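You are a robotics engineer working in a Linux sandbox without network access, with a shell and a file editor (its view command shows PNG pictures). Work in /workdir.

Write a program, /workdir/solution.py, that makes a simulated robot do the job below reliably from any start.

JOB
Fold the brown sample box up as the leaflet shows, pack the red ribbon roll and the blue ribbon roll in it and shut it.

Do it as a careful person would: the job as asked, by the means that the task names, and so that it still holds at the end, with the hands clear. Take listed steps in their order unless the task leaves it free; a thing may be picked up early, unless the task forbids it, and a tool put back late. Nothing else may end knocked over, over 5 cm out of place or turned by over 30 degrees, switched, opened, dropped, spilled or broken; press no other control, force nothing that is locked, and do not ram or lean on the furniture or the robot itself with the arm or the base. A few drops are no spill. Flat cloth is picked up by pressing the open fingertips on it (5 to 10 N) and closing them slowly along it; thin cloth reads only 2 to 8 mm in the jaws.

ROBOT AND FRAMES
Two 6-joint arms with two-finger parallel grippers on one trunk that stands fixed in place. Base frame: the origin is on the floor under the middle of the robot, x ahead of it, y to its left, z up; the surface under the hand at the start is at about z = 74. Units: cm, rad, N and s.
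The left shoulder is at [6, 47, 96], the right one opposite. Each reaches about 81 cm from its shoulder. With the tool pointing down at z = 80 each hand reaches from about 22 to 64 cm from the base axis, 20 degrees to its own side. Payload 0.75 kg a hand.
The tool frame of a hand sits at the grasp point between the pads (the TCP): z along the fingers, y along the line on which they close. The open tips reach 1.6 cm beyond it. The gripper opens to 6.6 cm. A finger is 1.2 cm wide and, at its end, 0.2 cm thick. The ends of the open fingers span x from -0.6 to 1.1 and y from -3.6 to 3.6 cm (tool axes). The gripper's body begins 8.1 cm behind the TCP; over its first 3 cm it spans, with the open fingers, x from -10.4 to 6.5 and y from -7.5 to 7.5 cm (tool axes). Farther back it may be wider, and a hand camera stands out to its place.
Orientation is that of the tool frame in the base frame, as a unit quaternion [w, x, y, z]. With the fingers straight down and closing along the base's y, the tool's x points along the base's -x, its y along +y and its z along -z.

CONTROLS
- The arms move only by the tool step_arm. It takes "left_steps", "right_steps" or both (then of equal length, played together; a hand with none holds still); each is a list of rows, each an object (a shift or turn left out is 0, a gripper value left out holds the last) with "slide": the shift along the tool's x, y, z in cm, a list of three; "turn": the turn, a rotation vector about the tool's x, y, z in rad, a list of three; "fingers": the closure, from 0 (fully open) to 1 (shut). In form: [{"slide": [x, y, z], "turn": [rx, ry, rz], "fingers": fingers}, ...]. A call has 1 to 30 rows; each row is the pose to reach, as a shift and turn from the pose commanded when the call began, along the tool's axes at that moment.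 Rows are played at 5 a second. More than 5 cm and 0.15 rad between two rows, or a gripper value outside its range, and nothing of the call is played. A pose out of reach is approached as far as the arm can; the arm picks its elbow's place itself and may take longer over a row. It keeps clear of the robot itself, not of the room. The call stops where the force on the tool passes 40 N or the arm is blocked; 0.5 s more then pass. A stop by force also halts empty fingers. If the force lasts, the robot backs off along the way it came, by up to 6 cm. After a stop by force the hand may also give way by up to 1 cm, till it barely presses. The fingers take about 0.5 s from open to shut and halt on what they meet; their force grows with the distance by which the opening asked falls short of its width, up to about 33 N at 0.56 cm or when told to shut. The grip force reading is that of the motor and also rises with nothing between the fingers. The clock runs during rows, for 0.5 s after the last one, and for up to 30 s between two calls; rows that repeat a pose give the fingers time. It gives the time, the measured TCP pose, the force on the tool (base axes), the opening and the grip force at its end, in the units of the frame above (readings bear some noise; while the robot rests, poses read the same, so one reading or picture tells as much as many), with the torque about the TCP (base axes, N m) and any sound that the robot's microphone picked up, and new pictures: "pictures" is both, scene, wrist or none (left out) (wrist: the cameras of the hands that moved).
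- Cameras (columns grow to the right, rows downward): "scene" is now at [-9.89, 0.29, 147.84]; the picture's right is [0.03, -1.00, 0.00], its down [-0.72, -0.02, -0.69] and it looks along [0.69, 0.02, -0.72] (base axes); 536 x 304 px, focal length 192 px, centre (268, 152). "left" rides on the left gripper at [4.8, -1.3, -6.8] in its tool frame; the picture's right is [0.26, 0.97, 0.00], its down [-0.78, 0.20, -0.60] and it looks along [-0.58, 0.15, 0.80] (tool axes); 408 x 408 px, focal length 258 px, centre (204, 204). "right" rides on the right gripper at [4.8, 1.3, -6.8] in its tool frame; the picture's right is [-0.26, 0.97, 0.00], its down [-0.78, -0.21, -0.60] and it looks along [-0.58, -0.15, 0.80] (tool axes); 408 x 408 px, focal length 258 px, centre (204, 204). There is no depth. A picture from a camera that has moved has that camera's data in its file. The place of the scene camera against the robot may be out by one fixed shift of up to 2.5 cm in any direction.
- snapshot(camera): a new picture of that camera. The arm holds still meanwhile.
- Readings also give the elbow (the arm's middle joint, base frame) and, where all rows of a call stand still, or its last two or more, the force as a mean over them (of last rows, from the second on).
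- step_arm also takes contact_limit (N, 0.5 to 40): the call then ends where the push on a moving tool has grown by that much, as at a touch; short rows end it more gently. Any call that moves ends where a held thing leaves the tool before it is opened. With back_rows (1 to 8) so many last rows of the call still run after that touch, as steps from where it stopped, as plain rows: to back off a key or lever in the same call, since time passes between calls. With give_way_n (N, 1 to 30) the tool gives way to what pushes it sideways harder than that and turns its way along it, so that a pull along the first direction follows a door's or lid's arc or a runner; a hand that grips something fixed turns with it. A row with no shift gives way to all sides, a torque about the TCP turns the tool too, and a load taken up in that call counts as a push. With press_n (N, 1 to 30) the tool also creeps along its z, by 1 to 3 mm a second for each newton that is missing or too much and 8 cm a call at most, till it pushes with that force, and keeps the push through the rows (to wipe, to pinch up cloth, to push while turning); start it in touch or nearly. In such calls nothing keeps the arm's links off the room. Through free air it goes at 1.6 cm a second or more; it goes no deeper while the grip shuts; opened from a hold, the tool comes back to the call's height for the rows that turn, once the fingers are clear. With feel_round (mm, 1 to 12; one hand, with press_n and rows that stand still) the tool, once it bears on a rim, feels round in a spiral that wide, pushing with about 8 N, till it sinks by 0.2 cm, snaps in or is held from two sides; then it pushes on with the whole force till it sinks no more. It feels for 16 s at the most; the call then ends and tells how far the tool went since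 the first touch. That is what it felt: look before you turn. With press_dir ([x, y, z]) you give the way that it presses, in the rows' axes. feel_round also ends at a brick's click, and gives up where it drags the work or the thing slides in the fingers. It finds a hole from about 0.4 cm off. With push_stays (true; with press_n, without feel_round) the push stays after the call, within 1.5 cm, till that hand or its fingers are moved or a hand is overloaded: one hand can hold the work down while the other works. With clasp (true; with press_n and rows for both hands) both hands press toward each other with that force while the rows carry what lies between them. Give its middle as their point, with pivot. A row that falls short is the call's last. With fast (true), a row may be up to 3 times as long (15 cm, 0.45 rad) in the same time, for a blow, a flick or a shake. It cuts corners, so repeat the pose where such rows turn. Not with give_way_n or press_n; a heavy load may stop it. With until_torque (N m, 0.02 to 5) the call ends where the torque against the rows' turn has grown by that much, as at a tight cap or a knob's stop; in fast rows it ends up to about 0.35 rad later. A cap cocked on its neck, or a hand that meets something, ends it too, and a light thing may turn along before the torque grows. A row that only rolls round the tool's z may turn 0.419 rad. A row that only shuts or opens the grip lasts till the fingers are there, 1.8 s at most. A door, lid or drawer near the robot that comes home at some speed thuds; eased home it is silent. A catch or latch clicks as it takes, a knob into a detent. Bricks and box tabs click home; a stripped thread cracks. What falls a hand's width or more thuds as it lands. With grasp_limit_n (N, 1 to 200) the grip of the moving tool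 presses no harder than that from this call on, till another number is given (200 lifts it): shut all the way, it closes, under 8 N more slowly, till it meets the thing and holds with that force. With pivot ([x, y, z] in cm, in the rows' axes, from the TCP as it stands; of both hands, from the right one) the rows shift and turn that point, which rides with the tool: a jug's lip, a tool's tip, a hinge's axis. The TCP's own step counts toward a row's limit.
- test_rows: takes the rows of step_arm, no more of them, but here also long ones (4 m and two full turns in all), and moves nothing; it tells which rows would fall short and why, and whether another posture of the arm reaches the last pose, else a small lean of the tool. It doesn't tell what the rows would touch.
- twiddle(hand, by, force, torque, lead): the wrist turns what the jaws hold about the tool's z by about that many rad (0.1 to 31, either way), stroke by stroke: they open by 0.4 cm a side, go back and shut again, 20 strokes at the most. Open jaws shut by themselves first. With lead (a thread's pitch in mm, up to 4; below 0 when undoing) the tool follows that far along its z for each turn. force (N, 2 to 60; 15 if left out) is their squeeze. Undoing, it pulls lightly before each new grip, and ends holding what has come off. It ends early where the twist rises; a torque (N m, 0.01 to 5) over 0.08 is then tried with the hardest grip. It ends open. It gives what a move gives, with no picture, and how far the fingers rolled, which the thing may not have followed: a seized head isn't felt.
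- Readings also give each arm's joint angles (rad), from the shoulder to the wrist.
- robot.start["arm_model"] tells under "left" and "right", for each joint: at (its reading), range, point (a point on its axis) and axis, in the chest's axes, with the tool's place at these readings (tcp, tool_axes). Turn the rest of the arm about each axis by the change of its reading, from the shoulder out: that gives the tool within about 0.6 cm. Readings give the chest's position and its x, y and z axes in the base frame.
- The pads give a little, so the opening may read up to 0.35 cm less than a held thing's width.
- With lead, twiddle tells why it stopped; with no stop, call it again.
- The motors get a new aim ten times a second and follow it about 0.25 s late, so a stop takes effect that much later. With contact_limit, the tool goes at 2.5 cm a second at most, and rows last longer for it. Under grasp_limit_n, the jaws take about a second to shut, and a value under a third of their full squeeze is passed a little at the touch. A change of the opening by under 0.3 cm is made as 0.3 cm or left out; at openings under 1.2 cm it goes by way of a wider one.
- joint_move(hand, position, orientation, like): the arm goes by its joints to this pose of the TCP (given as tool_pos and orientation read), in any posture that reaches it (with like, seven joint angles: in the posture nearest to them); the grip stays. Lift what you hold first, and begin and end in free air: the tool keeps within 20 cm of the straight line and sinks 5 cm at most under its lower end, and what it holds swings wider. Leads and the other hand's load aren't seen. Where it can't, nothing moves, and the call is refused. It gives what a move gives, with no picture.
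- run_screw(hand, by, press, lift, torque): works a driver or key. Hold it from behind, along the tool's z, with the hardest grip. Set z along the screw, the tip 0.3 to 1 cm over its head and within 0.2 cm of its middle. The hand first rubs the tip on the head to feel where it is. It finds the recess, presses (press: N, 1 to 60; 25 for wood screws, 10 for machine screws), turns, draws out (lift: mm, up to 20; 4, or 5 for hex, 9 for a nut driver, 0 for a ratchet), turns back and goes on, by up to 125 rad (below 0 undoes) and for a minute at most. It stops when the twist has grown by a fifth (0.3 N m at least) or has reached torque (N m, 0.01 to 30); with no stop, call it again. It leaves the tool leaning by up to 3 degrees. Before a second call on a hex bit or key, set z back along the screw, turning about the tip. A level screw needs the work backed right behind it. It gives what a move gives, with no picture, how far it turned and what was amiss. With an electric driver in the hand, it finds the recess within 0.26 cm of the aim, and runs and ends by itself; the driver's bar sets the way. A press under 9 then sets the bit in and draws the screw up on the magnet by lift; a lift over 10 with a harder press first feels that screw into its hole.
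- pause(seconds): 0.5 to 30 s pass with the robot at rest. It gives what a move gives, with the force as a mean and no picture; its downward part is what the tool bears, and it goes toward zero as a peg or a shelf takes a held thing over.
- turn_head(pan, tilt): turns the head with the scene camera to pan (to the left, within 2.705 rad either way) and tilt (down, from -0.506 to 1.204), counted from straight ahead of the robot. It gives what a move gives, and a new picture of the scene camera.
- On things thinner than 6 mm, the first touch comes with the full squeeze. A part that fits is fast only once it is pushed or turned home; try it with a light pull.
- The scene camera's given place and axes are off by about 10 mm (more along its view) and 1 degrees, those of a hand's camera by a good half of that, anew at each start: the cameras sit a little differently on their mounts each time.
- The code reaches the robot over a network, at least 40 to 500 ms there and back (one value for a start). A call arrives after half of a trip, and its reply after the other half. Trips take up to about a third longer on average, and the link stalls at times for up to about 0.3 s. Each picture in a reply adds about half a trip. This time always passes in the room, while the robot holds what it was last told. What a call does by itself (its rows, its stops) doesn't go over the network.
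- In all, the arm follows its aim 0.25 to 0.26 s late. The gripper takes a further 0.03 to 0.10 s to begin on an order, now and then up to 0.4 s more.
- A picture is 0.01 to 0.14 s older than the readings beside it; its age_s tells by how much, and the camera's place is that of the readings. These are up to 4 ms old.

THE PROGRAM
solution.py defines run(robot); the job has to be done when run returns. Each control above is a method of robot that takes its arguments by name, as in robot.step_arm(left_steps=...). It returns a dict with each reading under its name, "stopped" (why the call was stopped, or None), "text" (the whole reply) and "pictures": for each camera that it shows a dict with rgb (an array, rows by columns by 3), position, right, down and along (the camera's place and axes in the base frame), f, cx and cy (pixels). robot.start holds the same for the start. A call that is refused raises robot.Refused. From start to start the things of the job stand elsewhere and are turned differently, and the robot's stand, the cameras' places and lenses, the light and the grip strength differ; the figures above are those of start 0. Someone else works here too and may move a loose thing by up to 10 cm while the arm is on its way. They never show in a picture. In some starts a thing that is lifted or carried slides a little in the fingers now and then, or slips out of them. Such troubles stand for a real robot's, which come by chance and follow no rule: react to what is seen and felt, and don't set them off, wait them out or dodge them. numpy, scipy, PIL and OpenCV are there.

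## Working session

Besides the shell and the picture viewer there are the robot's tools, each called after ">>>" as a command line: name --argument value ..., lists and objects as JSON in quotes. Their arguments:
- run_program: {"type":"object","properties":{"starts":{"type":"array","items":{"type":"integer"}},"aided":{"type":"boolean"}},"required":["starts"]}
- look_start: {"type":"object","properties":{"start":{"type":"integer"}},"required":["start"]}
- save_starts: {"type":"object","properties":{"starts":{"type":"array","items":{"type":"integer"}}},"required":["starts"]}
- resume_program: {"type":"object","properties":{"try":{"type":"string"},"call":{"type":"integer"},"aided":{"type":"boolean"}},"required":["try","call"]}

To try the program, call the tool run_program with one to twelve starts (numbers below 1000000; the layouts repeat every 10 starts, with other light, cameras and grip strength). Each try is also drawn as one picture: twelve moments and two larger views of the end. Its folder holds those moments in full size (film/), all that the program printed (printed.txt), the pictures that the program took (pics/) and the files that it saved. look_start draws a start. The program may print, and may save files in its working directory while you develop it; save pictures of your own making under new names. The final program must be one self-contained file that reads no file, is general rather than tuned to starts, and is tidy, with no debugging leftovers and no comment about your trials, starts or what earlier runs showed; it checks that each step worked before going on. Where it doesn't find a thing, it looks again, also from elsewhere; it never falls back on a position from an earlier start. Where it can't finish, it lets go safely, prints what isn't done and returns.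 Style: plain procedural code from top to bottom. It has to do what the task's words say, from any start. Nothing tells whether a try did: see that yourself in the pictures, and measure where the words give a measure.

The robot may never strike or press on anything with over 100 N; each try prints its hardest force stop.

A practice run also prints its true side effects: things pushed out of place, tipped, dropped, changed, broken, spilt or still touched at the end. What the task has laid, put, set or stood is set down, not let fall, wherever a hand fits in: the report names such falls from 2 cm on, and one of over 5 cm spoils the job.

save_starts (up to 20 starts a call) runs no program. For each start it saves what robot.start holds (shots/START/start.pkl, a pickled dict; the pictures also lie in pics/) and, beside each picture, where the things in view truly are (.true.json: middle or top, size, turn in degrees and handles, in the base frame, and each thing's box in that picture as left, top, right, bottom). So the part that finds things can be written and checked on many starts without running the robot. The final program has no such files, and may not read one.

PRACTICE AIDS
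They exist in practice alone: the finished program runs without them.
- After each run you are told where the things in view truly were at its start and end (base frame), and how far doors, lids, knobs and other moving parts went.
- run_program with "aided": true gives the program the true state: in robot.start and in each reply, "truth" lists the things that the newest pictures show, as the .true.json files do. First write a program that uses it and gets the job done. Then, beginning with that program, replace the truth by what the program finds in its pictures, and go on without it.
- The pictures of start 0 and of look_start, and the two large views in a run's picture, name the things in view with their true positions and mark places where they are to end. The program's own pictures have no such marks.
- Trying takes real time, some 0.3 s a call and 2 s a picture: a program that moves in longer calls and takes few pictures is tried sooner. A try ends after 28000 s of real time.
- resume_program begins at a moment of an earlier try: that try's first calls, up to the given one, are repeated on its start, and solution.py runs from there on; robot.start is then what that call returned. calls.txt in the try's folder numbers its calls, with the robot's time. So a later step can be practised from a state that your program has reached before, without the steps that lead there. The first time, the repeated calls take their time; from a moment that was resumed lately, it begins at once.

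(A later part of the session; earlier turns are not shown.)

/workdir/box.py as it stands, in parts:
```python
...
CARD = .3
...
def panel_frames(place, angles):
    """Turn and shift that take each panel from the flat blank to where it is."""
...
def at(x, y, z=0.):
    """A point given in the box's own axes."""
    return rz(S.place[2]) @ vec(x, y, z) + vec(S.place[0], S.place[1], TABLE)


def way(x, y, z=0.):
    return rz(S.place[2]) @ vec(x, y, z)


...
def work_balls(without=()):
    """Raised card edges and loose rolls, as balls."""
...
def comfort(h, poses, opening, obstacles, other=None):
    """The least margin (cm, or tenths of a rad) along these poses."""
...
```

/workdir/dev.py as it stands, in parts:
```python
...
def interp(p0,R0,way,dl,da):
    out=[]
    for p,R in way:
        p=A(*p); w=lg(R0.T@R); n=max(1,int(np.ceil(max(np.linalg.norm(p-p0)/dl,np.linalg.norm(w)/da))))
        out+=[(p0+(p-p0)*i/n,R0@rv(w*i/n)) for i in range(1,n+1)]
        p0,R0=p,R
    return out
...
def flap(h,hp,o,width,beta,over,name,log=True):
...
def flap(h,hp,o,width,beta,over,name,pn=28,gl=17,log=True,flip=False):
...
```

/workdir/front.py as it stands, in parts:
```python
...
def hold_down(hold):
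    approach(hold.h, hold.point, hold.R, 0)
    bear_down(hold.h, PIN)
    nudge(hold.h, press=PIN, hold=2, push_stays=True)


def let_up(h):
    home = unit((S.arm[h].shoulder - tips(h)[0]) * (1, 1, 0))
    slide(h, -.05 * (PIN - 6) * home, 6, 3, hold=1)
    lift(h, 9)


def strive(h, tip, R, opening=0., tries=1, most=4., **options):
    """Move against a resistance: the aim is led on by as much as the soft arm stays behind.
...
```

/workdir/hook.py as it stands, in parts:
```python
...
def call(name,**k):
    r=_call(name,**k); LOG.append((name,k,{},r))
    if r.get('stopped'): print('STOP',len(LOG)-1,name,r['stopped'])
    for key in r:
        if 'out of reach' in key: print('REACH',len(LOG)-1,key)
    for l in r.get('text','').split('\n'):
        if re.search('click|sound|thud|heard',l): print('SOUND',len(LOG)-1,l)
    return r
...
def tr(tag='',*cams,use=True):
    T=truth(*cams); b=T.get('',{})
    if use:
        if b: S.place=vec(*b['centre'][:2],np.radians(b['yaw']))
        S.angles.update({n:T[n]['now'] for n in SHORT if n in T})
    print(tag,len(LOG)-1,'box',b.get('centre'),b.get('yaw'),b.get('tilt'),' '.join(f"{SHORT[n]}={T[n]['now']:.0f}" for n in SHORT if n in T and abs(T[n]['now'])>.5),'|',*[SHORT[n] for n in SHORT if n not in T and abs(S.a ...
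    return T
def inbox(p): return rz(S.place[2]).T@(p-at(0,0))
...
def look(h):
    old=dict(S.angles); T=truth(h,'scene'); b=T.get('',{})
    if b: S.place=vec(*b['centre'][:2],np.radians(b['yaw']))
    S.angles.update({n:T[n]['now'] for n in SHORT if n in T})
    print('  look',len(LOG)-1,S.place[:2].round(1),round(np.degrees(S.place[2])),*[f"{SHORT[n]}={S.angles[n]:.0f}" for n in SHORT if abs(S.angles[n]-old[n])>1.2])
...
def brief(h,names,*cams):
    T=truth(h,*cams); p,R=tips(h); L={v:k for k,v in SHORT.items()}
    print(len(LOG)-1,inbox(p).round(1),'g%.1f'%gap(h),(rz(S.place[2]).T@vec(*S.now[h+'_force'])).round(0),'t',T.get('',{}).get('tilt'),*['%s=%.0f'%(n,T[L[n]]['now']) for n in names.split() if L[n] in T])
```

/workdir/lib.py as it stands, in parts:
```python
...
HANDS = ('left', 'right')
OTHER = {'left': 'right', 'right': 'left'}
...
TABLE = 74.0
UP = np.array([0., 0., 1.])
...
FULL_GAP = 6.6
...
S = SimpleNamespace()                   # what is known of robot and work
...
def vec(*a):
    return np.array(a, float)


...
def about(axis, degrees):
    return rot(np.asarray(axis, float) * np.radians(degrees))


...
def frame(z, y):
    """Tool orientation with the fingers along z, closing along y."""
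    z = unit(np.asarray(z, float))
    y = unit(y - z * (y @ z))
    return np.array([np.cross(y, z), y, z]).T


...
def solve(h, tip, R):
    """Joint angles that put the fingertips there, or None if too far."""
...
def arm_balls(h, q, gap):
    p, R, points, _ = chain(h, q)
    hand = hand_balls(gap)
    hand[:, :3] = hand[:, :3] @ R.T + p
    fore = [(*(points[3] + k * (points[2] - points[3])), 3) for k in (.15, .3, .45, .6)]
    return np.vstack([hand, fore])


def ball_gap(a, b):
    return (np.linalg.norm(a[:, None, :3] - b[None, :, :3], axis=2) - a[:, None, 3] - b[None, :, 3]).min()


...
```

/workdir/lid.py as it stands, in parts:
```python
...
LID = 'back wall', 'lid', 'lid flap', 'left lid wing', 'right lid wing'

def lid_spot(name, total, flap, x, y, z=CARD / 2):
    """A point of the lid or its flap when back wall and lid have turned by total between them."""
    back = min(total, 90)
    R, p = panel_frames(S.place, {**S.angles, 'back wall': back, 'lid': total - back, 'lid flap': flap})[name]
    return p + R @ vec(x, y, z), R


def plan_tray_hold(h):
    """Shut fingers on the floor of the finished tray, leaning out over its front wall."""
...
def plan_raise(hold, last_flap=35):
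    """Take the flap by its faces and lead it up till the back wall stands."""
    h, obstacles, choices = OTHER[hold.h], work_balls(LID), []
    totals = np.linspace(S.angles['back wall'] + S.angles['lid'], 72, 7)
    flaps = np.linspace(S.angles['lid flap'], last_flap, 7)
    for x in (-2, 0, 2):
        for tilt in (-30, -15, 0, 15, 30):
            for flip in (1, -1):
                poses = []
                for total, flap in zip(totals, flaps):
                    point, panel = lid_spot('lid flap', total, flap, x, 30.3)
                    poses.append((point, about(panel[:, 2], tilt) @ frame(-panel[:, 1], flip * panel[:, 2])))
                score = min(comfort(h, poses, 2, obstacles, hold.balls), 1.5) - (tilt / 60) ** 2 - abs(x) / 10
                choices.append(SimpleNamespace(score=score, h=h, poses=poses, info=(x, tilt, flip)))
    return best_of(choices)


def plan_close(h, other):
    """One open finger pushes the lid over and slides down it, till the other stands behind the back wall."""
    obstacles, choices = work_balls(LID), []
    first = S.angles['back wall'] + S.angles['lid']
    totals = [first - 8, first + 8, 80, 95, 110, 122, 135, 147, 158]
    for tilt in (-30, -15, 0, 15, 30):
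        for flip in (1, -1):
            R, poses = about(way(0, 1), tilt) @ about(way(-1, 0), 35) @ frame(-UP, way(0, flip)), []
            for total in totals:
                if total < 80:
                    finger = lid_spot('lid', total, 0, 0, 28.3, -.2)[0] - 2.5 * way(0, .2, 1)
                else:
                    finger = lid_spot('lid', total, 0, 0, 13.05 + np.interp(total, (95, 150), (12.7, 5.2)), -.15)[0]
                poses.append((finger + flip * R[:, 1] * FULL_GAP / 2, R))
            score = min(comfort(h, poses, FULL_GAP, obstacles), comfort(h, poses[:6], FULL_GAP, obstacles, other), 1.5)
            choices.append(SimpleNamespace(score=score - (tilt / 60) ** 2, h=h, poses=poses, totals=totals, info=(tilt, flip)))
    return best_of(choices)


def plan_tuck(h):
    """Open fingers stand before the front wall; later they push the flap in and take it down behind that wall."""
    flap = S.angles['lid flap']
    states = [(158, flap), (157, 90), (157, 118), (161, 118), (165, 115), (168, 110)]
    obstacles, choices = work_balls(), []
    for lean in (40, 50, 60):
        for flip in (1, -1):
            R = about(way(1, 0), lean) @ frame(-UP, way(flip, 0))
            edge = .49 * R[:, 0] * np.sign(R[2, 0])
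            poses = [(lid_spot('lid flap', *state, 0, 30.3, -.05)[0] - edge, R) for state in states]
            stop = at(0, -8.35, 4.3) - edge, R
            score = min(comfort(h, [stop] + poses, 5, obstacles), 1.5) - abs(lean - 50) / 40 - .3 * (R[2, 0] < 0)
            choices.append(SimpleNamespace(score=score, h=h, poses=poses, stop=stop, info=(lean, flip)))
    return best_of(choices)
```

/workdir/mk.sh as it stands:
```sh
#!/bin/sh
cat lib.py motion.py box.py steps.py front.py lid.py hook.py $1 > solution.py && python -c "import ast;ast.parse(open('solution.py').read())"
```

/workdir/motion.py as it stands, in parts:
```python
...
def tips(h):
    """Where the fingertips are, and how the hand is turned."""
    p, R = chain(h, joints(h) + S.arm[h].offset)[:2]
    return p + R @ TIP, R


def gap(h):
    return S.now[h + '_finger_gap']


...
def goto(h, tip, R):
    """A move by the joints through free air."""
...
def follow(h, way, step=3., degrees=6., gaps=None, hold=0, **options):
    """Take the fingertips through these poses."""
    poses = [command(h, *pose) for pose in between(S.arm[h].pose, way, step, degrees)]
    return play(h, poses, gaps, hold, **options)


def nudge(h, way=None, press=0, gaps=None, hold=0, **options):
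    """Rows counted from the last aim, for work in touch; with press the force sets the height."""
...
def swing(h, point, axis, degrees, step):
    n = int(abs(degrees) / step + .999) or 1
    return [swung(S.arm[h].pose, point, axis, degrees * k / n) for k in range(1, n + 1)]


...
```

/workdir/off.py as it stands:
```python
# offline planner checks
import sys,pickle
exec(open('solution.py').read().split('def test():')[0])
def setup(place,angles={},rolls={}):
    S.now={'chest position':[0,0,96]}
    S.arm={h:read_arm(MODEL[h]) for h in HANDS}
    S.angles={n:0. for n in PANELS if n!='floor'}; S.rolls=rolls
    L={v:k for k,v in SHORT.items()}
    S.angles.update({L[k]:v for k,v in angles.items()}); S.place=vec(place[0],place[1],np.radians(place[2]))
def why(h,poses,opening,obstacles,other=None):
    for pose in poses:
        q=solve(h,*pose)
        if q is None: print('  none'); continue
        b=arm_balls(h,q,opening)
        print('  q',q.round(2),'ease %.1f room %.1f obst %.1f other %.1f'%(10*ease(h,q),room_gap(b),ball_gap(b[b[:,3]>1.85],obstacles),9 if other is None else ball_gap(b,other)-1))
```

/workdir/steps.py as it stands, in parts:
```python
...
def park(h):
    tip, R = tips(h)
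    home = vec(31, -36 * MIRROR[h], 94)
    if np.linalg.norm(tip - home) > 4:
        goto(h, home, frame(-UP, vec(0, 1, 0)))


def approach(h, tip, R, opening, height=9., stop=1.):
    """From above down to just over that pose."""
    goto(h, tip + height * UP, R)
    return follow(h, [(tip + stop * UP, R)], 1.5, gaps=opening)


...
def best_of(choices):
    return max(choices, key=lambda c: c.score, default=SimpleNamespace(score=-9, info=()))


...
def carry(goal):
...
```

>>> resume_program --try "060_start1" --call 1082 --aided true

```text
start 1: the program ran to its end; ended at 1618 s after 65 calls; force stops 0; side effects: none; picture: runs/061_start1/film.png
truly, at the start (base frame, cm): brown sample box middle [45.9, 3.9, 74.1], turned -178.0 degrees; ribbon roll middle [35.3, 30.0, 74.9], turned -91.0 degrees; brown sample box inside top [45.9, 3.8, 74.3], turned -178.0 degrees; ribbon roll middle [47.2, 32.2, 74.9], turned -73.0 degrees; brown sample box right front ear middle [35.4, 14.3, 74.1], turned to -0.0 degrees (shut 90.0, open 0.0); brown sample box inner wall middle [45.3, 20.1, 74.1], turned to 0.0 degrees (shut 90.0, open 0.0); brown sample box wall top middle [45.4, 17.3, 74.1], turned to -0.0 degrees (shut 90.0, open 0.0); brown sample box front wall middle [45.5, 14.6, 74.1], turned to -0.0 degrees (shut 90.0, open 0.0); brown sample box lid flap middle [47.2, -26.4, 74.1], turned to 0.0 degrees (shut 90.0, open 0.0); brown sample box right side middle [35.8, 3.5, 74.1], turned to -0.0 degrees (shut 90.0, open 0.0); brown sample box left front ear middle [55.6, 15.1, 74.1], turned to -0.0 degrees (shut 90.0, open 0.0); loom cam middle [45.8, -99.5, 74.6], turned 25.0 degrees
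truly, at the end (base frame, cm): brown sample box middle [41.3, -0.1, 74.1], turned -176.0 degrees; ribbon roll middle [35.3, 30.0, 74.9], turned -91.0 degrees; brown sample box inside top [41.3, -0.3, 74.3], turned -176.0 degrees; ribbon roll middle [47.2, 32.2, 74.9], turned -73.0 degrees; brown sample box lid middle [42.1, -10.5, 85.6], turned to 45.5 degrees (shut 90.0, open 0.0); brown sample box lid flap middle [41.9, -7.7, 93.7], turned to 69.2 degrees (shut 90.0, open 0.0); brown sample box left lid wing middle [49.0, -8.0, 85.7], turned to 94.1 degrees (shut 90.0, open 0.0); brown sample box right lid wing middle [35.0, -9.1, 85.7], turned to 97.4 degrees (shut 90.0, open 0.0); brown sample box wall top middle [40.7, 7.7, 79.1], turned to 86.8 degrees (shut 90.0, open 0.0); brown sample box back wall middle [42.1, -9.8, 76.1], turned to 50.8 degrees (shut 90.0, open 0.0); brown sample box left back ear middle [46.9, -7.7, 76.6], turned to 86.3 degrees (shut 90.0, open 0.0); brown sample box right back ear middle [37.0, -8.4, 76.6], turned to 86.3 degrees (shut 90.0, open 0.0); brown sample box front wall middle [40.7, 8.1, 76.6], turned to 89.4 degrees (shut 90.0, open 0.0); brown sample box inner wall middle [40.8, 7.4, 76.7], turned to 92.3 degrees (shut 90.0, open 0.0); brown sample box right side middle [33.7, -0.7, 76.6], turned to 89.0 degrees (shut 90.0, open 0.0); brown sample box left side middle [49.0, 0.5, 76.6], turned to 89.0 degrees (shut 90.0, open 0.0)
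truly, parts that move: brown sample box right front ear turns from 90 (shut) to 0 (open) degrees: -0 at the start, -0 to -0 on the way, -0 at the end; brown sample box inner wall turns from 90 (shut) to 0 (open) degrees: 0 at the start, 0 to 92.3 on the way, 92.3 at the end; brown sample box wall top turns from 90 (shut) to 0 (open) degrees: -0 at the start, -0 to 87.4 on the way, 86.8 at the end; brown sample box front wall turns from 90 (shut) to 0 (open) degrees: -0 at the start, -0 to 89.4 on the way, 89.4 at the end; brown sample box lid flap turns from 90 (shut) to 0 (open) degrees: 0 at the start, 0 to 94.4 on the way, 69.2 at the end; brown sample box right side turns from 90 (shut) to 0 (open) degrees: -0 at the start, -0 to 89.1 on the way, 89 at the end; brown sample box left front ear turns from 90 (shut) to 0 (open) degrees: -0 at the start, -0 to -0 on the way, -0 at the end; brown sample box lid turns from 90 (shut) to 0 (open) degrees: 33.6 at the start, 17.6 to 76.9 on the way, 45.5 at the end
start 3 box [41.3, -2.9, 74.1] -176.0 0 LS=89 RS=89 FW=89 WT=87 BW=90 LID=69 LW=94 RW=98 FL=52 |
8 [-0.2 -7.8  9.7] g5.0 [-0.  1.  3.] t 0 BW=90 LID=69 RW=98 FL=57
13 [-0.1 -7.   9. ] g5.0 [-7.  4. -4.] t 0 BW=89 LID=71 RW=98 FL=75
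18 [-0.1 -6.4  8.6] g5.0 [-6.  2. -2.] t 0 BW=86 LID=76 RW=98 FL=87
22 [-0.  -6.5  7.8] g5.0 [-0. -1.  3.] t 0 BW=86 LID=77 RW=98 FL=91
26 [ 0.1 -6.7  6.8] g5.0 [-1. -0.  3.] t 0 BW=86 LID=77 RW=97 FL=94
30 [ 0.2 -6.8  6. ] g5.0 [-1.  0.  3.] t 0 BW=86 LID=77 RW=97 FL=94
34 [-0.2 -9.2  8.9] g5.0 [-5.  7. -6.] t 0 BW=86 LID=77 RW=97 FL=69
38 [-0.1 -9.2  8.9] g5.0 [-4.  4. -4.] t 0 BW=51 LID=46 LW=94 RW=97 FL=69
43 [ 0.2 -5.3  8.3] g5.0 [-2.  1.  2.] t 0 BW=51 LID=46 LW=94 RW=97 FL=69
47 [ 0.3 -5.3  7.2] g5.0 [ 4. -5.  4.] t 0 BW=51 LID=46 LW=94 RW=97 FL=69
52 [ 0.2 -5.3  6.3] g5.0 [-2.  3.  2.] t 0 BW=51 LID=46 LW=94 RW=97 FL=69
56 [ 0.1 -5.3  5.6] g5.0 [ 5. -4.  3.] t 0 BW=51 LID=46 LW=94 RW=97 FL=69
60 [ 0.1 -5.3  5.1] g5.0 [ 4. -4.  3.] t 0 BW=51 LID=46 LW=94 RW=97 FL=69
end 65 box [41.3, -0.1, 74.1] -176.0 0 LS=89 RS=89 LBE=86 RBE=86 FW=89 WT=87 IW=92 BW=51 LID=46 LW=94 RW=97 FL=69 | LFE RFE
```

```bash
cd /workdir && python - <<'EOF'
s=open('/workdir/lid.py').read()
s=s.replace('''def lid_spot(name, total, flap, x, y, z=CARD / 2):
    """A point of the lid or its flap when back wall and lid have turned by total between them."""
    back = min(total, 90)
    R, p = panel_frames(S.place, {**S.angles, 'back wall': back, 'lid': total - back, 'lid flap': flap})[name]
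''','''def lid_spot(name, state, x, y, z=CARD / 2):
    """A point of the lid or its flap, given on the flat blank, at these angles of back wall, lid and flap."""
    R, p = panel_frames(S.place, {**S.angles, **dict(zip(LID, state))})[name]
''')
s=s.replace("lid_spot('lid flap', total, flap, x, 30.3)","lid_spot('lid flap', (total, 0, flap), x, 30.3)")
a=s.index('def plan_close')
s=s[:a]+'''def plan_close(h, other):
    """One open finger pushes the lid over and slides down it, till the other stands behind the back wall."""
    obstacles, choices = work_balls(LID), []
    now = vec(S.angles['back wall'], S.angles['lid'])
    upright = vec(90, min(now[1] + 14, 58))
    states = [now - (4, 6), *np.linspace(now, upright, 5)[1:], *np.linspace(upright, (90, 64), 4)[1:]]
    for tilt in (-30, -15, 0, 15, 30):
        for flip in (1, -1):
            R, poses = about(way(0, 1), tilt) @ about(way(-1, 0), 35) @ frame(-UP, way(0, flip)), []
            for state in states:
                if sum(state) < 80:
                    finger = lid_spot('lid', state, 0, 28.3, -.2)[0] - 2.5 * way(0, .2, 1)
                else:
                    finger = lid_spot('lid', state, 0, 13.05 + np.interp(sum(state), (95, 150), (12.7, 5.2)), -.15)[0]
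                poses.append((finger + flip * R[:, 1] * FULL_GAP / 2, R))
            score = min(comfort(h, poses, FULL_GAP, obstacles, other), 1.5)
            choices.append(SimpleNamespace(score=score - (tilt / 60) ** 2, h=h, poses=poses, states=states, info=(tilt, flip)))
    return best_of(choices)


def plan_tuck(h):
    """Open fingers stand before the front wall; later they push the flap in and take it down behind that wall."""
    now = [S.angles[name] for name in LID[:3]]
    states = [(*now[:2], now[2] - 12), (89, 68, 90), (87, 71, 112), (87, 75, 112), (87, 79, 108)]
    obstacles, choices = work_balls(LID), []
    for lean in (32, 40, 48):
        for flip in (1, -1):
            R = about(way(1, 0), lean) @ frame(-UP, way(flip, 0))
            edge = .49 * R[:, 0] * np.sign(R[2, 0])
            poses = [(lid_spot('lid flap', state, 0, 31.3, -.05)[0] - edge, R) for state in states]
            stop = at(0, -8.35, 4.3) - edge, R
            score = min(comfort(h, [stop] + poses[1:], 5, obstacles), 1.5) - abs(lean - 40) / 40 - .3 * (R[2, 0] < 0)
            choices.append(SimpleNamespace(score=score, h=h, poses=poses, stop=stop, info=(lean, flip)))
    return best_of(choices)
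'''
open('/workdir/lid.py','w').write(s)
EOF
cat > x5.py <<'EOF'
N='BW LID LW RW FL'
def test():
    tr('start','left','right','scene')
    S.angles.update({'front wall':90,'inner wall':91,'wall top':88,'right front ear':90,'left front ear':90,'right back ear':82})
    h,H='right','left'
    t=plan_tuck(H); c=plan_close(h,arm_balls(H,solve(H,*t.stop),5)); print(t.score,t.info,c.score,c.info)
    tip,R=t.stop
    goto(H,tip+way(0,-3,9),R); follow(H,[(tip+way(0,-2,0),R),(tip,R)],1.5,gaps=5)
    tip,R=c.poses[0]
    follow(h,[(tip+way(0,2,0),R),(tip,R)],1.5,gaps=FULL_GAP)
    for pose,state in zip(c.poses[1:],c.states[1:]):
        strive(h,*pose,FULL_GAP,1,1.5); print(state.round(),end=': '); brief(h,N,'scene',H)
    tr('shut','left','right','scene')
    t=plan_tuck(H); tip,R=t.poses[0]
    follow(H,[(tips(H)[0]+way(0,-2.5,0),R),(tip+way(0,-2,0),R)],1.5); tr('free','left','right','scene')
    for pose in t.poses:
        strive(H,*pose,5,3,2.5); print(inbox(pose[0]).round(1),end=' '); brief(H,N,'scene',h)
    tip,R=S.arm[h].pose
    strive(h,tip+way(0,0,-1),R,FULL_GAP,2,2.5); brief(h,N,'scene',H)
    tip,R=tips(H); follow(H,[(tip+way(0,-3,1),R)],.6); brief(H,N,'scene',h)
    tr('end','left','right','scene')
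EOF
./mk.sh x5.py; tail -1 runs/061_start1/calls.txt
```

```text
1147 1618.2 s snapshot
```

>>> resume_program --try "061_start1" --call 1147 --aided true

```text
start 1: the program ran to its end; ended at 1669 s after 73 calls; force stops 0; side effects: wj box lid is still touched; picture: runs/062_start1/film.png
truly, at the start (base frame, cm): brown sample box middle [45.9, 3.9, 74.1], turned -178.0 degrees; ribbon roll middle [35.3, 30.0, 74.9], turned -91.0 degrees; brown sample box inside top [45.9, 3.8, 74.3], turned -178.0 degrees; ribbon roll middle [47.2, 32.2, 74.9], turned -73.0 degrees; brown sample box right front ear middle [35.4, 14.3, 74.1], turned to -0.0 degrees (shut 90.0, open 0.0); brown sample box inner wall middle [45.3, 20.1, 74.1], turned to 0.0 degrees (shut 90.0, open 0.0); brown sample box wall top middle [45.4, 17.3, 74.1], turned to -0.0 degrees (shut 90.0, open 0.0); brown sample box front wall middle [45.5, 14.6, 74.1], turned to -0.0 degrees (shut 90.0, open 0.0); brown sample box lid flap middle [47.2, -26.4, 74.1], turned to 0.0 degrees (shut 90.0, open 0.0); brown sample box right side middle [35.8, 3.5, 74.1], turned to -0.0 degrees (shut 90.0, open 0.0); brown sample box left front ear middle [55.6, 15.1, 74.1], turned to -0.0 degrees (shut 90.0, open 0.0); loom cam middle [45.8, -99.5, 74.6], turned 25.0 degrees
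truly, at the end (base frame, cm): ribbon roll middle [35.3, 30.0, 74.9], turned -91.0 degrees; brown sample box inside top [41.5, -0.5, 74.3], turned -174.0 degrees; ribbon roll middle [47.2, 32.2, 74.9], turned -73.0 degrees; brown sample box back wall middle [42.3, -8.4, 76.6], turned to 90.5 degrees (shut 90.0, open 0.0); brown sample box wall top middle [40.7, 7.5, 79.1], turned to 86.5 degrees (shut 90.0, open 0.0); brown sample box lid middle [41.6, -0.7, 78.7], turned to 92.0 degrees (shut 90.0, open 0.0); brown sample box front wall middle [40.7, 7.9, 76.6], turned to 89.4 degrees (shut 90.0, open 0.0); brown sample box inner wall middle [40.8, 7.1, 76.7], turned to 92.7 degrees (shut 90.0, open 0.0); brown sample box right lid wing middle [34.6, -1.2, 76.8], turned to 97.4 degrees (shut 90.0, open 0.0); brown sample box right side middle [34.0, -1.0, 76.6], turned to 91.5 degrees (shut 90.0, open 0.0); brown sample box left side middle [49.1, 0.4, 76.6], turned to 91.5 degrees (shut 90.0, open 0.0); box leaflet middle [75.4, 0.4, 87.3], turned -85.0 degrees
truly, parts that move: brown sample box right front ear turns from 90 (shut) to 0 (open) degrees: -0 at the start, -0 to -0 on the way, -0 at the end; brown sample box inner wall turns from 90 (shut) to 0 (open) degrees: 0 at the start, 0 to 92.7 on the way, 92.7 at the end; brown sample box wall top turns from 90 (shut) to 0 (open) degrees: -0 at the start, -0 to 86.9 on the way, 86.5 at the end; brown sample box front wall turns from 90 (shut) to 0 (open) degrees: -0 at the start, -0 to 90.5 on the way, 89.4 at the end; brown sample box lid flap turns from 90 (shut) to 0 (open) degrees: 0 at the start, 0 to 99.3 on the way, 90.1 at the end; brown sample box right side turns from 90 (shut) to 0 (open) degrees: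 -0 at the start, -0 to 91.6 on the way, 91.5 at the end; brown sample box left front ear turns from 90 (shut) to 0 (open) degrees: -0 at the start, -0 to -0 on the way, -0 at the end; brown sample box back wall turns from 90 (shut) to 0 (open) degrees: 90.5 at the start, 50.8 to 90.5 on the way, 90.5 at the end
start 3 box [41.3, -0.1, 74.1] -176.0 0 LS=89 RS=89 LBE=86 RBE=86 FW=89 WT=87 IW=92 BW=51 LID=46 LW=94 RW=97 FL=69 |
1.5 (40, 1) 1.5 (0, -1)
[61. 49.]: 10 [-0.6  9.9 13.9] g6.5 [6. 5. 1.] t 0 BW=60 LID=50 LW=94 RW=97 FL=69
[70. 52.]: 14 [-0.4  7.8 11.2] g6.5 [6. 4. 2.] t 0 BW=65 LID=59 LW=94 RW=97 FL=69
[80. 55.]: 18 [-1.6  6.9 10.9] g6.6 [ 9. 13. 19.] t 0 BW=68 LID=58 LW=93 RW=97 FL=69
[90. 58.]: 22 [-1.8  5.9 10.6] g6.6 [11. 15. 31.] t 0 BW=72 LID=58 LW=91 RW=96 FL=69
[90. 60.]: 26 [-1.9  5.8  9.9] g6.6 [ 8. 10. 29.] t 0 BW=75 LID=58 LW=95 RW=102 FL=69
[90. 62.]: 30 [-2.1  6.2  8.8] g6.6 [-1.  3. 20.] t 0 BW=77 LID=58 RW=102 FL=69
[90. 64.]: 34 [-1.9  6.1  8.2] g6.6 [-7. -0. 16.] t 0 BW=80 LID=59 RW=101 FL=69
shut 37 box [42.5, 0.7, 74.1] -174.0 0 LS=92 RS=92 FW=90 WT=87 IW=92 BW=81 LID=60 RW=101 FL=69 | LFE RFE LBE RBE LW
free 41 box [41.4, 0.6, 74.1] -175.0 0 RS=92 FW=89 WT=87 BW=84 LID=71 RW=98 FL=69 | LS LFE RFE LBE RBE IW LW
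[-1.  -6.2 13.6] 45 [-1.1 -6.4 13.4] g5.0 [ 5. -5.  1.] t 0 BW=85 LID=71 LW=95 RW=98 FL=69
[-1.  -7.5  8. ] 49 [-1.  -7.6  7.9] g5.0 [-1.  0.  3.] t 0 BW=86 LID=78 RW=98 FL=69
[-1.  -6.3  7.4] 53 [-1.3 -6.5  7.3] g5.0 [ 4. -6.  2.] t 0 BW=85 LID=75 RW=98 FL=94
[-1.  -6.5  6.4] 57 [-1.  -6.8  6.2] g5.0 [-1. -1.  3.] t 0 BW=85 LID=75 RW=98 FL=95
[-1.  -6.8  5.4] 61 [-1.  -6.7  5.7] g5.0 [ 1. -1.  8.] t 0 BW=85 LID=75 RW=98 FL=93
66 [0.2 6.5 5.3] g6.6 [ 7. 10. 29.] t 0 BW=90 LID=70 RW=98 FL=99
70 [-1.  -9.7  6.6] g5.0 [-4.  5. -4.] t 0 BW=90 LID=92 RW=97 FL=90
end 73 box None None None LS=92 RS=92 FW=89 WT=86 IW=93 BW=90 LID=92 RW=97 | LFE RFE LBE RBE LW FL
```

```bash
cd /workdir
cat > pack.py <<'EOF'


# ---------------------------------------------------------------- the rolls

ROLL_WIDTH, ROLL_HEIGHT = 5.6, 1.9


def plan_pack(colour, berth):
    """One hand that reaches both the roll and its berth at the same lean."""
    roll, choices = vec(*S.rolls[colour], TABLE + .55), []
    others = np.array([(*p, TABLE + 1, 2.9) for c, p in S.rolls.items() if c != colour] + [(0, 0, 0, 0)])
    obstacles = work_balls()

    def grip(h, point, heading, lean):
        across = about(UP, heading) @ way(0, 1)
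        R = about(across, lean) @ frame(-UP, across)
        tip = point + (.49 * abs(np.sin(np.radians(lean)))) * UP + .4 * R[:, 2] / -R[2, 2] * (1, 1, 0)
        score = min(comfort(h, [(tip, R), (tip + 8 * UP, R)], FULL_GAP, obstacles), 1.5)
        if score > 0:
            balls = arm_balls(h, solve(h, tip, R), FULL_GAP)
            score = min(score, ball_gap(balls, others) + .6, ball_gap(balls, obstacles[obstacles[:, 3] < 1]) + .6)
        return SimpleNamespace(score=score, pose=(tip, R), heading=heading)

    for h in HANDS:
        for lean in (0, -12, 12, -24, 24):
            pick = best_of([grip(h, roll, heading, lean) for heading in range(0, 360, 30)])
            put = best_of([grip(h, berth + (CARD + .7) * UP, heading, lean) for heading in range(0, 360, 15)])
            choices.append(SimpleNamespace(score=min(pick.score, put.score) - abs(lean) / 50, h=h, pick=pick.pose,
                                           put=put.pose, info=(h, lean, pick.heading, put.heading)))
    return best_of(choices)


def pack(colour, berth):
    plan = plan_pack(colour, berth)
    h = plan.h
    print('pack', colour, '%.1f' % plan.score, plan.info)
    park(OTHER[h])
    approach(h, *plan.pick, FULL_GAP, stop=2.5)
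    strive(h, plan.pick[0] + 2.5 * UP, plan.pick[1], FULL_GAP, 2, 1)
    strive(h, *plan.pick, FULL_GAP, 1, 1)
    nudge(h, gaps=0, hold=4, grasp_limit_n=25)
    print('  gap', gap(h))
    follow(h, [(plan.pick[0] + 7.5 * UP, plan.pick[1])], 1.5)
    goto(h, plan.put[0] + 7 * UP, plan.put[1])
    follow(h, [(plan.put[0] + 1.5 * UP, plan.put[1])], 1.5)
    strive(h, *plan.put, 0, 2, 1)
    print('  gap', gap(h), inbox(tips(h)[0]))
    nudge(h, gaps=FULL_GAP, hold=2)
    follow(h, [(plan.put[0] + 9 * UP, plan.put[1])], 1.5)
    S.rolls[colour] = berth[:2]
    return h
EOF
sed -i 's/lid.py hook.py/lid.py pack.py hook.py/' mk.sh
cat > x5.py <<'EOF'
N='BW LID LW RW FL'
def test():
    tr('start','left','right','scene')
    S.angles.update({'front wall':90,'inner wall':91,'wall top':88,'right front ear':90,'left front ear':90,'right back ear':82})
    S.rolls={'a':(35.3,30),'b':(47.2,32.2)}
    carry(vec(41,-3,np.pi)); look('left'); look('right')
    hold=plan_tray_hold('left'); r=plan_raise(hold,48); h=r.h; H=hold.h
    hold_down(hold)
    tip,R=r.poses[0]
    goto(h,tip-9*R[:,2],R); follow(h,[(tip-4*R[:,2],R),(tip,R)],1.5,gaps=3)
    nudge(h,gaps=0,hold=4,grasp_limit_n=200)
    follow(h,r.poses[1:],1.5,hold=2); brief(h,N,'scene')
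    point,panel=lid_spot('lid flap',(30,10,65),r.info[0],30.3)
    R=about(panel[:,2],r.info[1])@frame(-panel[:,1],r.info[2]*panel[:,2])
    follow(h,[(point,R)],1.5)
    nudge(h,gaps=FULL_GAP,hold=2)
    follow(h,[(point-7*R[:,2],R)],1.5)
    look(h)
    c=plan_close(h,hold.balls); print(c.score,c.info)
    tip,R=c.poses[0]
    goto(h,tip+way(0,3,9),R); follow(h,[(tip+way(0,3,0),R),(tip,R)],1.5,gaps=FULL_GAP)
    for pose,state in zip(c.poses[1:5],c.states[1:]):
        strive(h,*pose,FULL_GAP,1,1.5); print(state.round(),end=': '); brief(h,N,'scene')
    tip,R=tips(h); follow(h,[(tip+way(0,5,2),R),(tip+way(0,14,1),R)],1.5)
    let_up(H); look(H)
    for colour,x in (('a',-3.3),('b',3.3)):
        look(pack(colour,at(x,-1)))
    print([ (t['name'],inbox(vec(*t['centre'])).round(1)) for t in call('snapshot',camera=H)['truth'] if 'roll' in t['name']])
    t=plan_tuck(H); c=plan_close(h,arm_balls(H,solve(H,*t.stop),5)); print(t.score,t.info,c.score,c.info)
    tip,R=t.stop
    goto(H,tip+way(0,-3,9),R); follow(H,[(tip+way(0,-2,0),R),(tip,R)],1.5,gaps=5)
    tip,R=c.poses[0]
    goto(h,tip+way(0,5,7),R); follow(h,[(tip+way(0,3,0),R),(tip,R)],1.5,gaps=FULL_GAP)
    for pose,state in zip(c.poses[1:],c.states[1:]):
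        strive(h,*pose,FULL_GAP,1,1.5); print(state.round(),end=': '); brief(h,N,'scene',H)
    follow(H,[(tips(H)[0]+way(0,-3,0),R:=t.stop[1])],1.5); tr('free','left','right','scene')
    t=plan_tuck(H); tip,R=t.poses[0]
    follow(H,[(tip+way(0,-2,0),R)],1.5)
    for pose in t.poses:
        strive(H,*pose,5,3,2.5); print(inbox(pose[0]).round(1),end=' '); brief(H,N,'scene',h)
    tip,R=S.arm[h].pose
    nudge(h,swing(h,tips(h)[0]+way(0,2.7,-1.9),way(1,0),15,3),hold=1); brief(h,N,'scene',H)
    tip,R=tips(H); follow(H,[(tip+way(0,-3,1),R)],.6); brief(h,N,'scene',H)
    tip2,R2=tips(h); follow(h,[(tip2+way(0,2,3),R2),(tip2+way(0,6,8),R2)],1)
    follow(H,[(tip+way(0,-6,8),R)]); call('pause',seconds=10)
    tr('end','left','right','scene')
EOF
./mk.sh x5.py; cat > o4.py <<'EOF'
from off import *
import time
A=dict(LS=89,RS=89,FW=90,WT=88,IW=91,RFE=90,LFE=90,RBE=82,LBE=82,LW=95,RW=95,FL=70,BW=45,LID=18)
setup((41,-3,180),A,{'a':(35.3,30),'b':(47.2,32.2)})
for c,x in (('a',-3.3),('b',3.3)):
    t=time.time(); p=plan_pack(c,at(x,-1)); print(p.score,p.info,time.time()-t); S.rolls[c]=at(x,-1)[:2]
EOF
python o4.py
```

```text
0.8923412141883016 ('left', -12, 0, 150) 0.18768811225891113
1.329370070877196 ('left', 0, 0, 15) 0.2543919086456299
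```

>>> resume_program --try "058_start1" --call 962 --aided true

```text
start 1: the program ran to its end; ended at 1635 s after 149 calls; force stops 0; side effects: none; picture: runs/063_start1/film.png
truly, at the start (base frame, cm): brown sample box middle [45.9, 3.9, 74.1], turned -178.0 degrees; ribbon roll middle [35.3, 30.0, 74.9], turned -91.0 degrees; brown sample box inside top [45.9, 3.8, 74.3], turned -178.0 degrees; ribbon roll middle [47.2, 32.2, 74.9], turned -73.0 degrees; brown sample box right front ear middle [35.4, 14.3, 74.1], turned to -0.0 degrees (shut 90.0, open 0.0); brown sample box inner wall middle [45.3, 20.1, 74.1], turned to 0.0 degrees (shut 90.0, open 0.0); brown sample box wall top middle [45.4, 17.3, 74.1], turned to -0.0 degrees (shut 90.0, open 0.0); brown sample box front wall middle [45.5, 14.6, 74.1], turned to -0.0 degrees (shut 90.0, open 0.0); brown sample box lid flap middle [47.2, -26.4, 74.1], turned to 0.0 degrees (shut 90.0, open 0.0); brown sample box right side middle [35.8, 3.5, 74.1], turned to -0.0 degrees (shut 90.0, open 0.0); brown sample box left front ear middle [55.6, 15.1, 74.1], turned to -0.0 degrees (shut 90.0, open 0.0); loom cam middle [45.8, -99.5, 74.6], turned 25.0 degrees
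truly, at the end (base frame, cm): brown sample box middle [41.3, -2.4, 74.1], turned -175.0 degrees; ribbon roll middle [44.6, -0.8, 75.2], turned 61.0 degrees; brown sample box inside top [41.4, -2.6, 74.3], turned -175.0 degrees; ribbon roll middle [37.8, -1.5, 75.2], turned -85.0 degrees; brown sample box lid middle [42.2, -11.8, 85.5], turned to 51.4 degrees (shut 90.0, open 0.0); brown sample box lid flap middle [41.9, -8.1, 92.5], turned to 88.0 degrees (shut 90.0, open 0.0); brown sample box right lid wing middle [35.1, -10.5, 85.3], turned to 97.3 degrees (shut 90.0, open 0.0); brown sample box wall top middle [40.6, 5.4, 79.1], turned to 85.1 degrees (shut 90.0, open 0.0); brown sample box back wall middle [42.2, -12.0, 76.1], turned to 51.9 degrees (shut 90.0, open 0.0); brown sample box front wall middle [40.6, 5.8, 76.6], turned to 89.4 degrees (shut 90.0, open 0.0); brown sample box inner wall middle [40.7, 5.0, 76.7], turned to 94.1 degrees (shut 90.0, open 0.0); brown sample box left side middle [49.0, -1.7, 76.6], turned to 88.9 degrees (shut 90.0, open 0.0); brown sample box right side middle [33.7, -3.1, 76.6], turned to 89.0 degrees (shut 90.0, open 0.0); box leaflet middle [75.4, 0.4, 87.3], turned -85.0 degrees
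truly, parts that move: brown sample box right front ear turns from 90 (shut) to 0 (open) degrees: -0 at the start, -0 to 89.6 on the way, 89.6 at the end; brown sample box inner wall turns from 90 (shut) to 0 (open) degrees: 0 at the start, 0 to 94.1 on the way, 94.1 at the end; brown sample box wall top turns from 90 (shut) to 0 (open) degrees: -0 at the start, -0 to 87.7 on the way, 85.1 at the end; brown sample box front wall turns from 90 (shut) to 0 (open) degrees: -0 at the start, -0 to 89.5 on the way, 89.4 at the end; brown sample box lid flap turns from 90 (shut) to 0 (open) degrees: 0 at the start, 0 to 122.6 on the way, 88 at the end; brown sample box right side turns from 90 (shut) to 0 (open) degrees: -0 at the start, -0 to 89.2 on the way, 89 at the end; brown sample box left front ear turns from 90 (shut) to 0 (open) degrees: -0 at the start, -0 to -0 on the way, -0 at the end; brown sample box right lid wing turns from 90 (shut) to 0 (open) degrees: 97.6 at the start, 97.3 to 97.6 on the way, 97.3 at the end
start 3 box [44.7, -2.8, 74.2] -177.0 0 LS=89 RS=89 LBE=80 WT=88 LW=94 RW=98 FL=98 |
carry left 1.5
  look 11 [41.3 -2.7] -178
  look 13 [41.3 -2.7] -178
25 [ 0.  13.6 20.7] g0.2 [10. 11. -5.] t 0 BW=51 LID=30 LW=94 RW=98 FL=39
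  look 30 [41.7 -3.5] -178 LBE=81 WT=85 IW=94 BW=18 LID=15 FL=68
0.1317539219411783 (-15, -1)
[36. 18.]: 35 [ 0.5 23.8 10.9] g6.5 [ 0.  0. -5.] t 0 BW=28 LID=27 LW=94 RW=98 FL=69
[54. 22.]: 38 [ 0.5 17.4 14.4] g6.5 [-0.  1. -5.] t 0 BW=46 LID=31 LW=94 RW=98 FL=69
[72. 26.]: 41 [ 0.3 11.4 15.1] g6.5 [7. 5. 0.] t 0 BW=62 LID=38 LW=94 RW=98 FL=69
[90. 29.]: 44 [ 0.3  6.7 11.7] g6.5 [8. 7. 3.] t 0 BW=84 LID=38 LW=94 RW=98 FL=69
  look 50 [41.3 -3. ] -177 LBE=85 BW=43 LID=19
pack a 0.8 ('left', -12, 0, 150)
  gap 5.45
  gap 5.45 [-3.39 -1.01  1.1 ]
  look 64 [41.3 -3. ] -178 LBE=84 BW=34 LID=16
pack b 1.3 ('left', 0, 0, 345)
  gap 5.4
  gap 5.4 [ 3.6  -0.82  0.95]
  look 77 [41.3 -3. ] -178 RBE=84
[('ribbon roll', array([-3.3, -1.2,  1.2])), ('ribbon roll', array([ 3.5, -1. ,  1.2]))]
1.5 (40, 1) 1.5 (0, -1)
[48. 20.]: 86 [ 0.  19.9 13.4] g6.5 [ 1.  1. -5.] t 0 BW=48 LID=20 LW=94 RW=98 FL=69
[62. 23.]: 90 [-0.2 14.7 15.1] g6.5 [ 7.  3. -1.] t 0 BW=62 LID=23 LW=94 RW=98 FL=69
[76. 27.]: 94 [-0.1  9.8 14.2] g6.5 [ 7.  5. -0.] t 0 BW=76 LID=28 LW=94 RW=98 FL=69
[90. 30.]: 98 [-0.2  6.4 11.3] g6.6 [7. 6. 3.] t 0 BW=89 LID=33 LW=94 RW=98 FL=70
[90. 42.]: 102 [-0.2  6.   9.2] g6.6 [3. 2. 3.] t 0 BW=90 LID=42 LW=94 RW=98 FL=70
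[90. 53.]: 106 [-0.   6.   7.2] g6.6 [-1. -2.  4.] t 0 BW=90 LID=55 RW=98 FL=70
[90. 64.]: 110 [-0.   6.3  5.8] g6.6 [-1. -1.  5.] t 0 BW=90 LID=65 RW=98 FL=70
free 114 box [41.3, -3.1, 74.1] -177.0 0 RS=89 FW=89 WT=85 IW=94 BW=90 LID=66 RW=98 FL=70 | LS LFE RFE LBE RBE LW
[ 0.  -8.8  9.4] 119 [ 0.  -9.   9.3] g5.0 [ 5. -5.  1.] t 0 BW=90 LID=66 RW=98 FL=70
[ 0.  -7.5  8. ] 123 [-0.2 -7.6  8. ] g5.0 [ 5. -5.  4.] t 0 BW=90 LID=67 RW=98 FL=92
[-0.  -6.3  7.4] 127 [-0.3 -6.6  7.3] g5.0 [ 6. -7.  2.] t 0 BW=90 LID=68 RW=98 FL=113
[ 0.  -6.5  6.4] 131 [ 0.  -6.6  6.3] g5.0 [-2.  1.  2.] t 0 BW=90 LID=68 RW=98 FL=109
[-0.  -6.8  5.4] 135 [ 0.1 -6.6  5.5] g5.0 [-0. -0.  6.] t 0 BW=89 LID=69 RW=98 FL=103
139 [-0.4  6.3  5.1] g6.6 [6. 6. 6.] t 0 BW=87 LID=85 RW=98 FL=123
143 [-0.2  6.1  4.9] g6.6 [2. 2. 3.] t 0 BW=87 LID=87 RW=97 FL=91
end 149 box [41.3, -2.4, 74.1] -175.0 0 LS=89 RS=89 FW=89 WT=85 IW=94 BW=52 LID=51 RW=97 FL=88 | LFE RFE LBE RBE LW
```

```bash
cd /workdir
cat > x6.py <<'EOF'
N='BW LID LW RW FL'
def test():
    S.place=vec(41.5,-.3,np.radians(-174)); h,H='right','left'
    tip2,R2=tips(h); follow(h,[(tip2+way(0,.3,1),R2)],.3);  brief(h,N,'scene',H)
    follow(h,[(tip2+way(0,2,3),R2),(tip2+way(0,6,8),R2)],1); brief(h,N,'scene',H)
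    call('pause',seconds=30)
    tr('end','left','right','scene')
EOF
./mk.sh x6.py; tail -1 runs/062_start1/calls.txt
```

```text
1220 1669.1 s snapshot
```

>>> resume_program --try "062_start1" --call 1220 --aided true

```text
start 1: the program ran to its end; ended at 1707 s after 12 calls; force stops 0; side effects: none; picture: runs/064_start1/film.png
truly, at the start (base frame, cm): brown sample box middle [45.9, 3.9, 74.1], turned -178.0 degrees; ribbon roll middle [35.3, 30.0, 74.9], turned -91.0 degrees; brown sample box inside top [45.9, 3.8, 74.3], turned -178.0 degrees; ribbon roll middle [47.2, 32.2, 74.9], turned -73.0 degrees; brown sample box right front ear middle [35.4, 14.3, 74.1], turned to -0.0 degrees (shut 90.0, open 0.0); brown sample box inner wall middle [45.3, 20.1, 74.1], turned to 0.0 degrees (shut 90.0, open 0.0); brown sample box wall top middle [45.4, 17.3, 74.1], turned to -0.0 degrees (shut 90.0, open 0.0); brown sample box front wall middle [45.5, 14.6, 74.1], turned to -0.0 degrees (shut 90.0, open 0.0); brown sample box lid flap middle [47.2, -26.4, 74.1], turned to 0.0 degrees (shut 90.0, open 0.0); brown sample box right side middle [35.8, 3.5, 74.1], turned to -0.0 degrees (shut 90.0, open 0.0); brown sample box left front ear middle [55.6, 15.1, 74.1], turned to -0.0 degrees (shut 90.0, open 0.0); loom cam middle [45.8, -99.5, 74.6], turned 25.0 degrees
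truly, at the end (base frame, cm): ribbon roll middle [35.3, 30.0, 74.9], turned -91.0 degrees; brown sample box inside top [41.2, -0.6, 74.3], turned -175.0 degrees; ribbon roll middle [47.2, 32.2, 74.9], turned -73.0 degrees; brown sample box wall top middle [40.5, 7.4, 79.1], turned to 86.5 degrees (shut 90.0, open 0.0); brown sample box front wall middle [40.4, 7.7, 76.6], turned to 89.4 degrees (shut 90.0, open 0.0); brown sample box inner wall middle [40.5, 7.0, 76.7], turned to 92.7 degrees (shut 90.0, open 0.0); brown sample box lid flap middle [40.5, 6.5, 76.4], turned to 84.9 degrees (shut 90.0, open 0.0); brown sample box back wall middle [41.9, -8.7, 76.6], turned to 87.6 degrees (shut 90.0, open 0.0); brown sample box lid middle [41.2, -1.2, 78.7], turned to 94.8 degrees (shut 90.0, open 0.0); brown sample box left side middle [48.7, 0.2, 76.6], turned to 91.5 degrees (shut 90.0, open 0.0); brown sample box right lid wing middle [34.3, -1.5, 76.8], turned to 97.4 degrees (shut 90.0, open 0.0); brown sample box right side middle [33.6, -1.1, 76.6], turned to 91.5 degrees (shut 90.0, open 0.0); box leaflet middle [75.4, 0.4, 87.3], turned -85.0 degrees
truly, parts that move: brown sample box right front ear turns from 90 (shut) to 0 (open) degrees: -0 at the start, -0 to -0 on the way, -0 at the end; brown sample box inner wall turns from 90 (shut) to 0 (open) degrees: 0 at the start, 0 to 92.7 on the way, 92.7 at the end; brown sample box wall top turns from 90 (shut) to 0 (open) degrees: -0 at the start, -0 to 86.8 on the way, 86.5 at the end; brown sample box front wall turns from 90 (shut) to 0 (open) degrees: -0 at the start, -0 to 90.5 on the way, 89.4 at the end; brown sample box lid flap turns from 90 (shut) to 0 (open) degrees: 0 at the start, 0 to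 99.3 on the way, 84.9 at the end; brown sample box right side turns from 90 (shut) to 0 (open) degrees: -0 at the start, -0 to 91.6 on the way, 91.5 at the end; brown sample box left front ear turns from 90 (shut) to 0 (open) degrees: -0 at the start, -0 to -0 on the way, -0 at the end; brown sample box lid turns from 90 (shut) to 0 (open) degrees: 45.5 at the start, 45.5 to 94.8 on the way, 94.8 at the end
4 [1.3 6.4 3.7] g6.5 [-7. -4. -6.] t 0 BW=88 LID=95 LW=94 RW=97 FL=85
8 [ 1.4 11.8 10.9] g6.5 [-7. -3. -3.] t None BW=88 LID=95 RW=97 FL=85
end 12 box None None None LS=92 RS=92 FW=89 WT=86 IW=93 BW=88 LID=95 RW=97 FL=85 |
```

```bash
cd /workdir
cat runs/047_start1/printed.txt | cut -c1-150 | tail -32; head -3 runs/047_start1/calls.txt; sed -n '/^def test/,$p' runs/047_start1/solution.py
```

```text
81 [ 5.2 -4.2  1.9] g0.0 [ 5. -8.  3.] t 0 LS=80 RS=81 LFE=-8 RFE=150 RBE=83
  look 88 [38.6 -2.5] -179 RFE=80
(25, 14, -8, -1, np.float64(0.0))
100 [-5.5 -4.   1.8] g0.0 [ 6. -7.  3.] t 0 LS=80 RS=79 LFE=155 RBE=83
  look 107 [38.6 -2.4] -179 LFE=82
(10, 0, 1)
113 [ 8.5 -3.5  3.7] g0.0 [ 6. -8.  2.] t 0 LS=79 RS=92 RFE=80 RBE=82
  look 118 [38.7 -2.4] -179 RS=90
(10, 15, 1)
126 [-9.1 -3.9  3.8] g0.0 [-9.  7. -4.] t 0 LS=92 RS=90 RBE=82
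  look 131 [38.7 -2.4] -179 LS=84
145 [  0.2 -11.3   3.9] g6.5 [ 7. -5.  2.] t 0 FW=16 WT=-0 IW=47 LS=84 RS=86 LFE=82 RFE=80
     [0.3  0.32 0.04]
149 [-0.  -9.4  5.2] g6.6 [-0. -3. -5.] t 0 FW=42 WT=0 IW=47 LS=84 RS=85 LFE=82 RFE=81
     [0.3  0.55 0.27]
152 [-0.1 -8.   5.1] g6.6 [ 8. -8.  0.] t 0 FW=53 WT=0 IW=47 LS=84 RS=83
     [0.3  0.55 0.27]
155 [-0.3 -7.4  4.1] g5.6 [  8. -11.   2.] t 0 FW=62 IW=47 LS=83 RS=83
     [0.39 0.66 0.27]
160 [-0.4 -6.8  3.3] g4.1 [-8.  2. -1.] t 0 FW=80 WT=-2 IW=38 LS=82 RS=82
     [0.71 0.91 0.27]
STOP 161 step_arm stopped in row 2 (left hand): the held thing left the tool; the commanded pose is now the measured one
165 [-0.4 -7.3  2.9] g3.1 [ 1. -4.  2.] t 0 WT=-2 IW=33 LS=82 RS=82
     [1.04 1.69 0.27]
170 [-0.5 -7.5  2.6] g1.9 [-8.  2.  7.] t 0 IW=27 LS=82 RS=82
     [ 1.82  2.05 -0.09]
STOP 171 step_arm stopped in row 2 (left hand): the held thing left the tool; the commanded pose is now the measured one
175 [-0.6 -8.2  2.7] g1.0 [-5.  1.  7.] t 0 IW=24 LS=82 RS=82
     [ 2.9   2.32 -1.49]
178 [-0.7 -8.1  2.8] g0.5 [ 5. -9.  6.] t 0 WT=-11 IW=21 LS=82 RS=82
181 [-0.5 -8.1  2.5] g3.0 [-1. -3.  3.] t 0 FW=75 WT=1 IW=33 LS=82 RS=82 LFE=87 RFE=87
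  look 188 [38.4 -2.7] -179 LS=82 RS=82 RFE=81 FW=49 WT=1 IW=42
1 2.2 s joint_move
2 3.8 s step_arm
3 5.9 s step_arm
def test():
    S.angles.update({'left side':84,'right side':89,'right front ear':-25,'right back ear':-25,'inner wall':32,'left front ear':-9,'left back ear':-9})
    S.rolls={1:vec(35.3,30),2:vec(47.2,32.2)}
    tr('start','right','scene')
    hold=SimpleNamespace(h='left',balls=arm_balls('left',joints('left'),0)); h='right'
    for side in SIDES:
        S.verbose=side>0
        q=plan_ear(hold,side,1); print(q.info); push_along(q,4,2,ALL); look(h)
    park(h); let_up(hold.h)
    p=plan_end(-1); hold=p.hold; h=OTHER[hold.h]
    print('%.1f'%p.score,hold.h,hold.info)
    park(h); hold_down(hold); look(hold.h)
    for side in SIDES:
        q=plan_ear(hold,side,-1); print(q.info); push_along(q,4,2,ALL); look(h)
    for side in SIDES:
        if S.angles[SIDES[side]+' side']<81:
            q=plan_side(hold,side,-1,95); print(q.info); push_along(q,0,2,ALL); look(h)
    if min(S.angles['left front ear'],S.angles['right front ear'])<60: return
    fold_front(plan_front(hold))
    let_up(hold.h); look(h)
```

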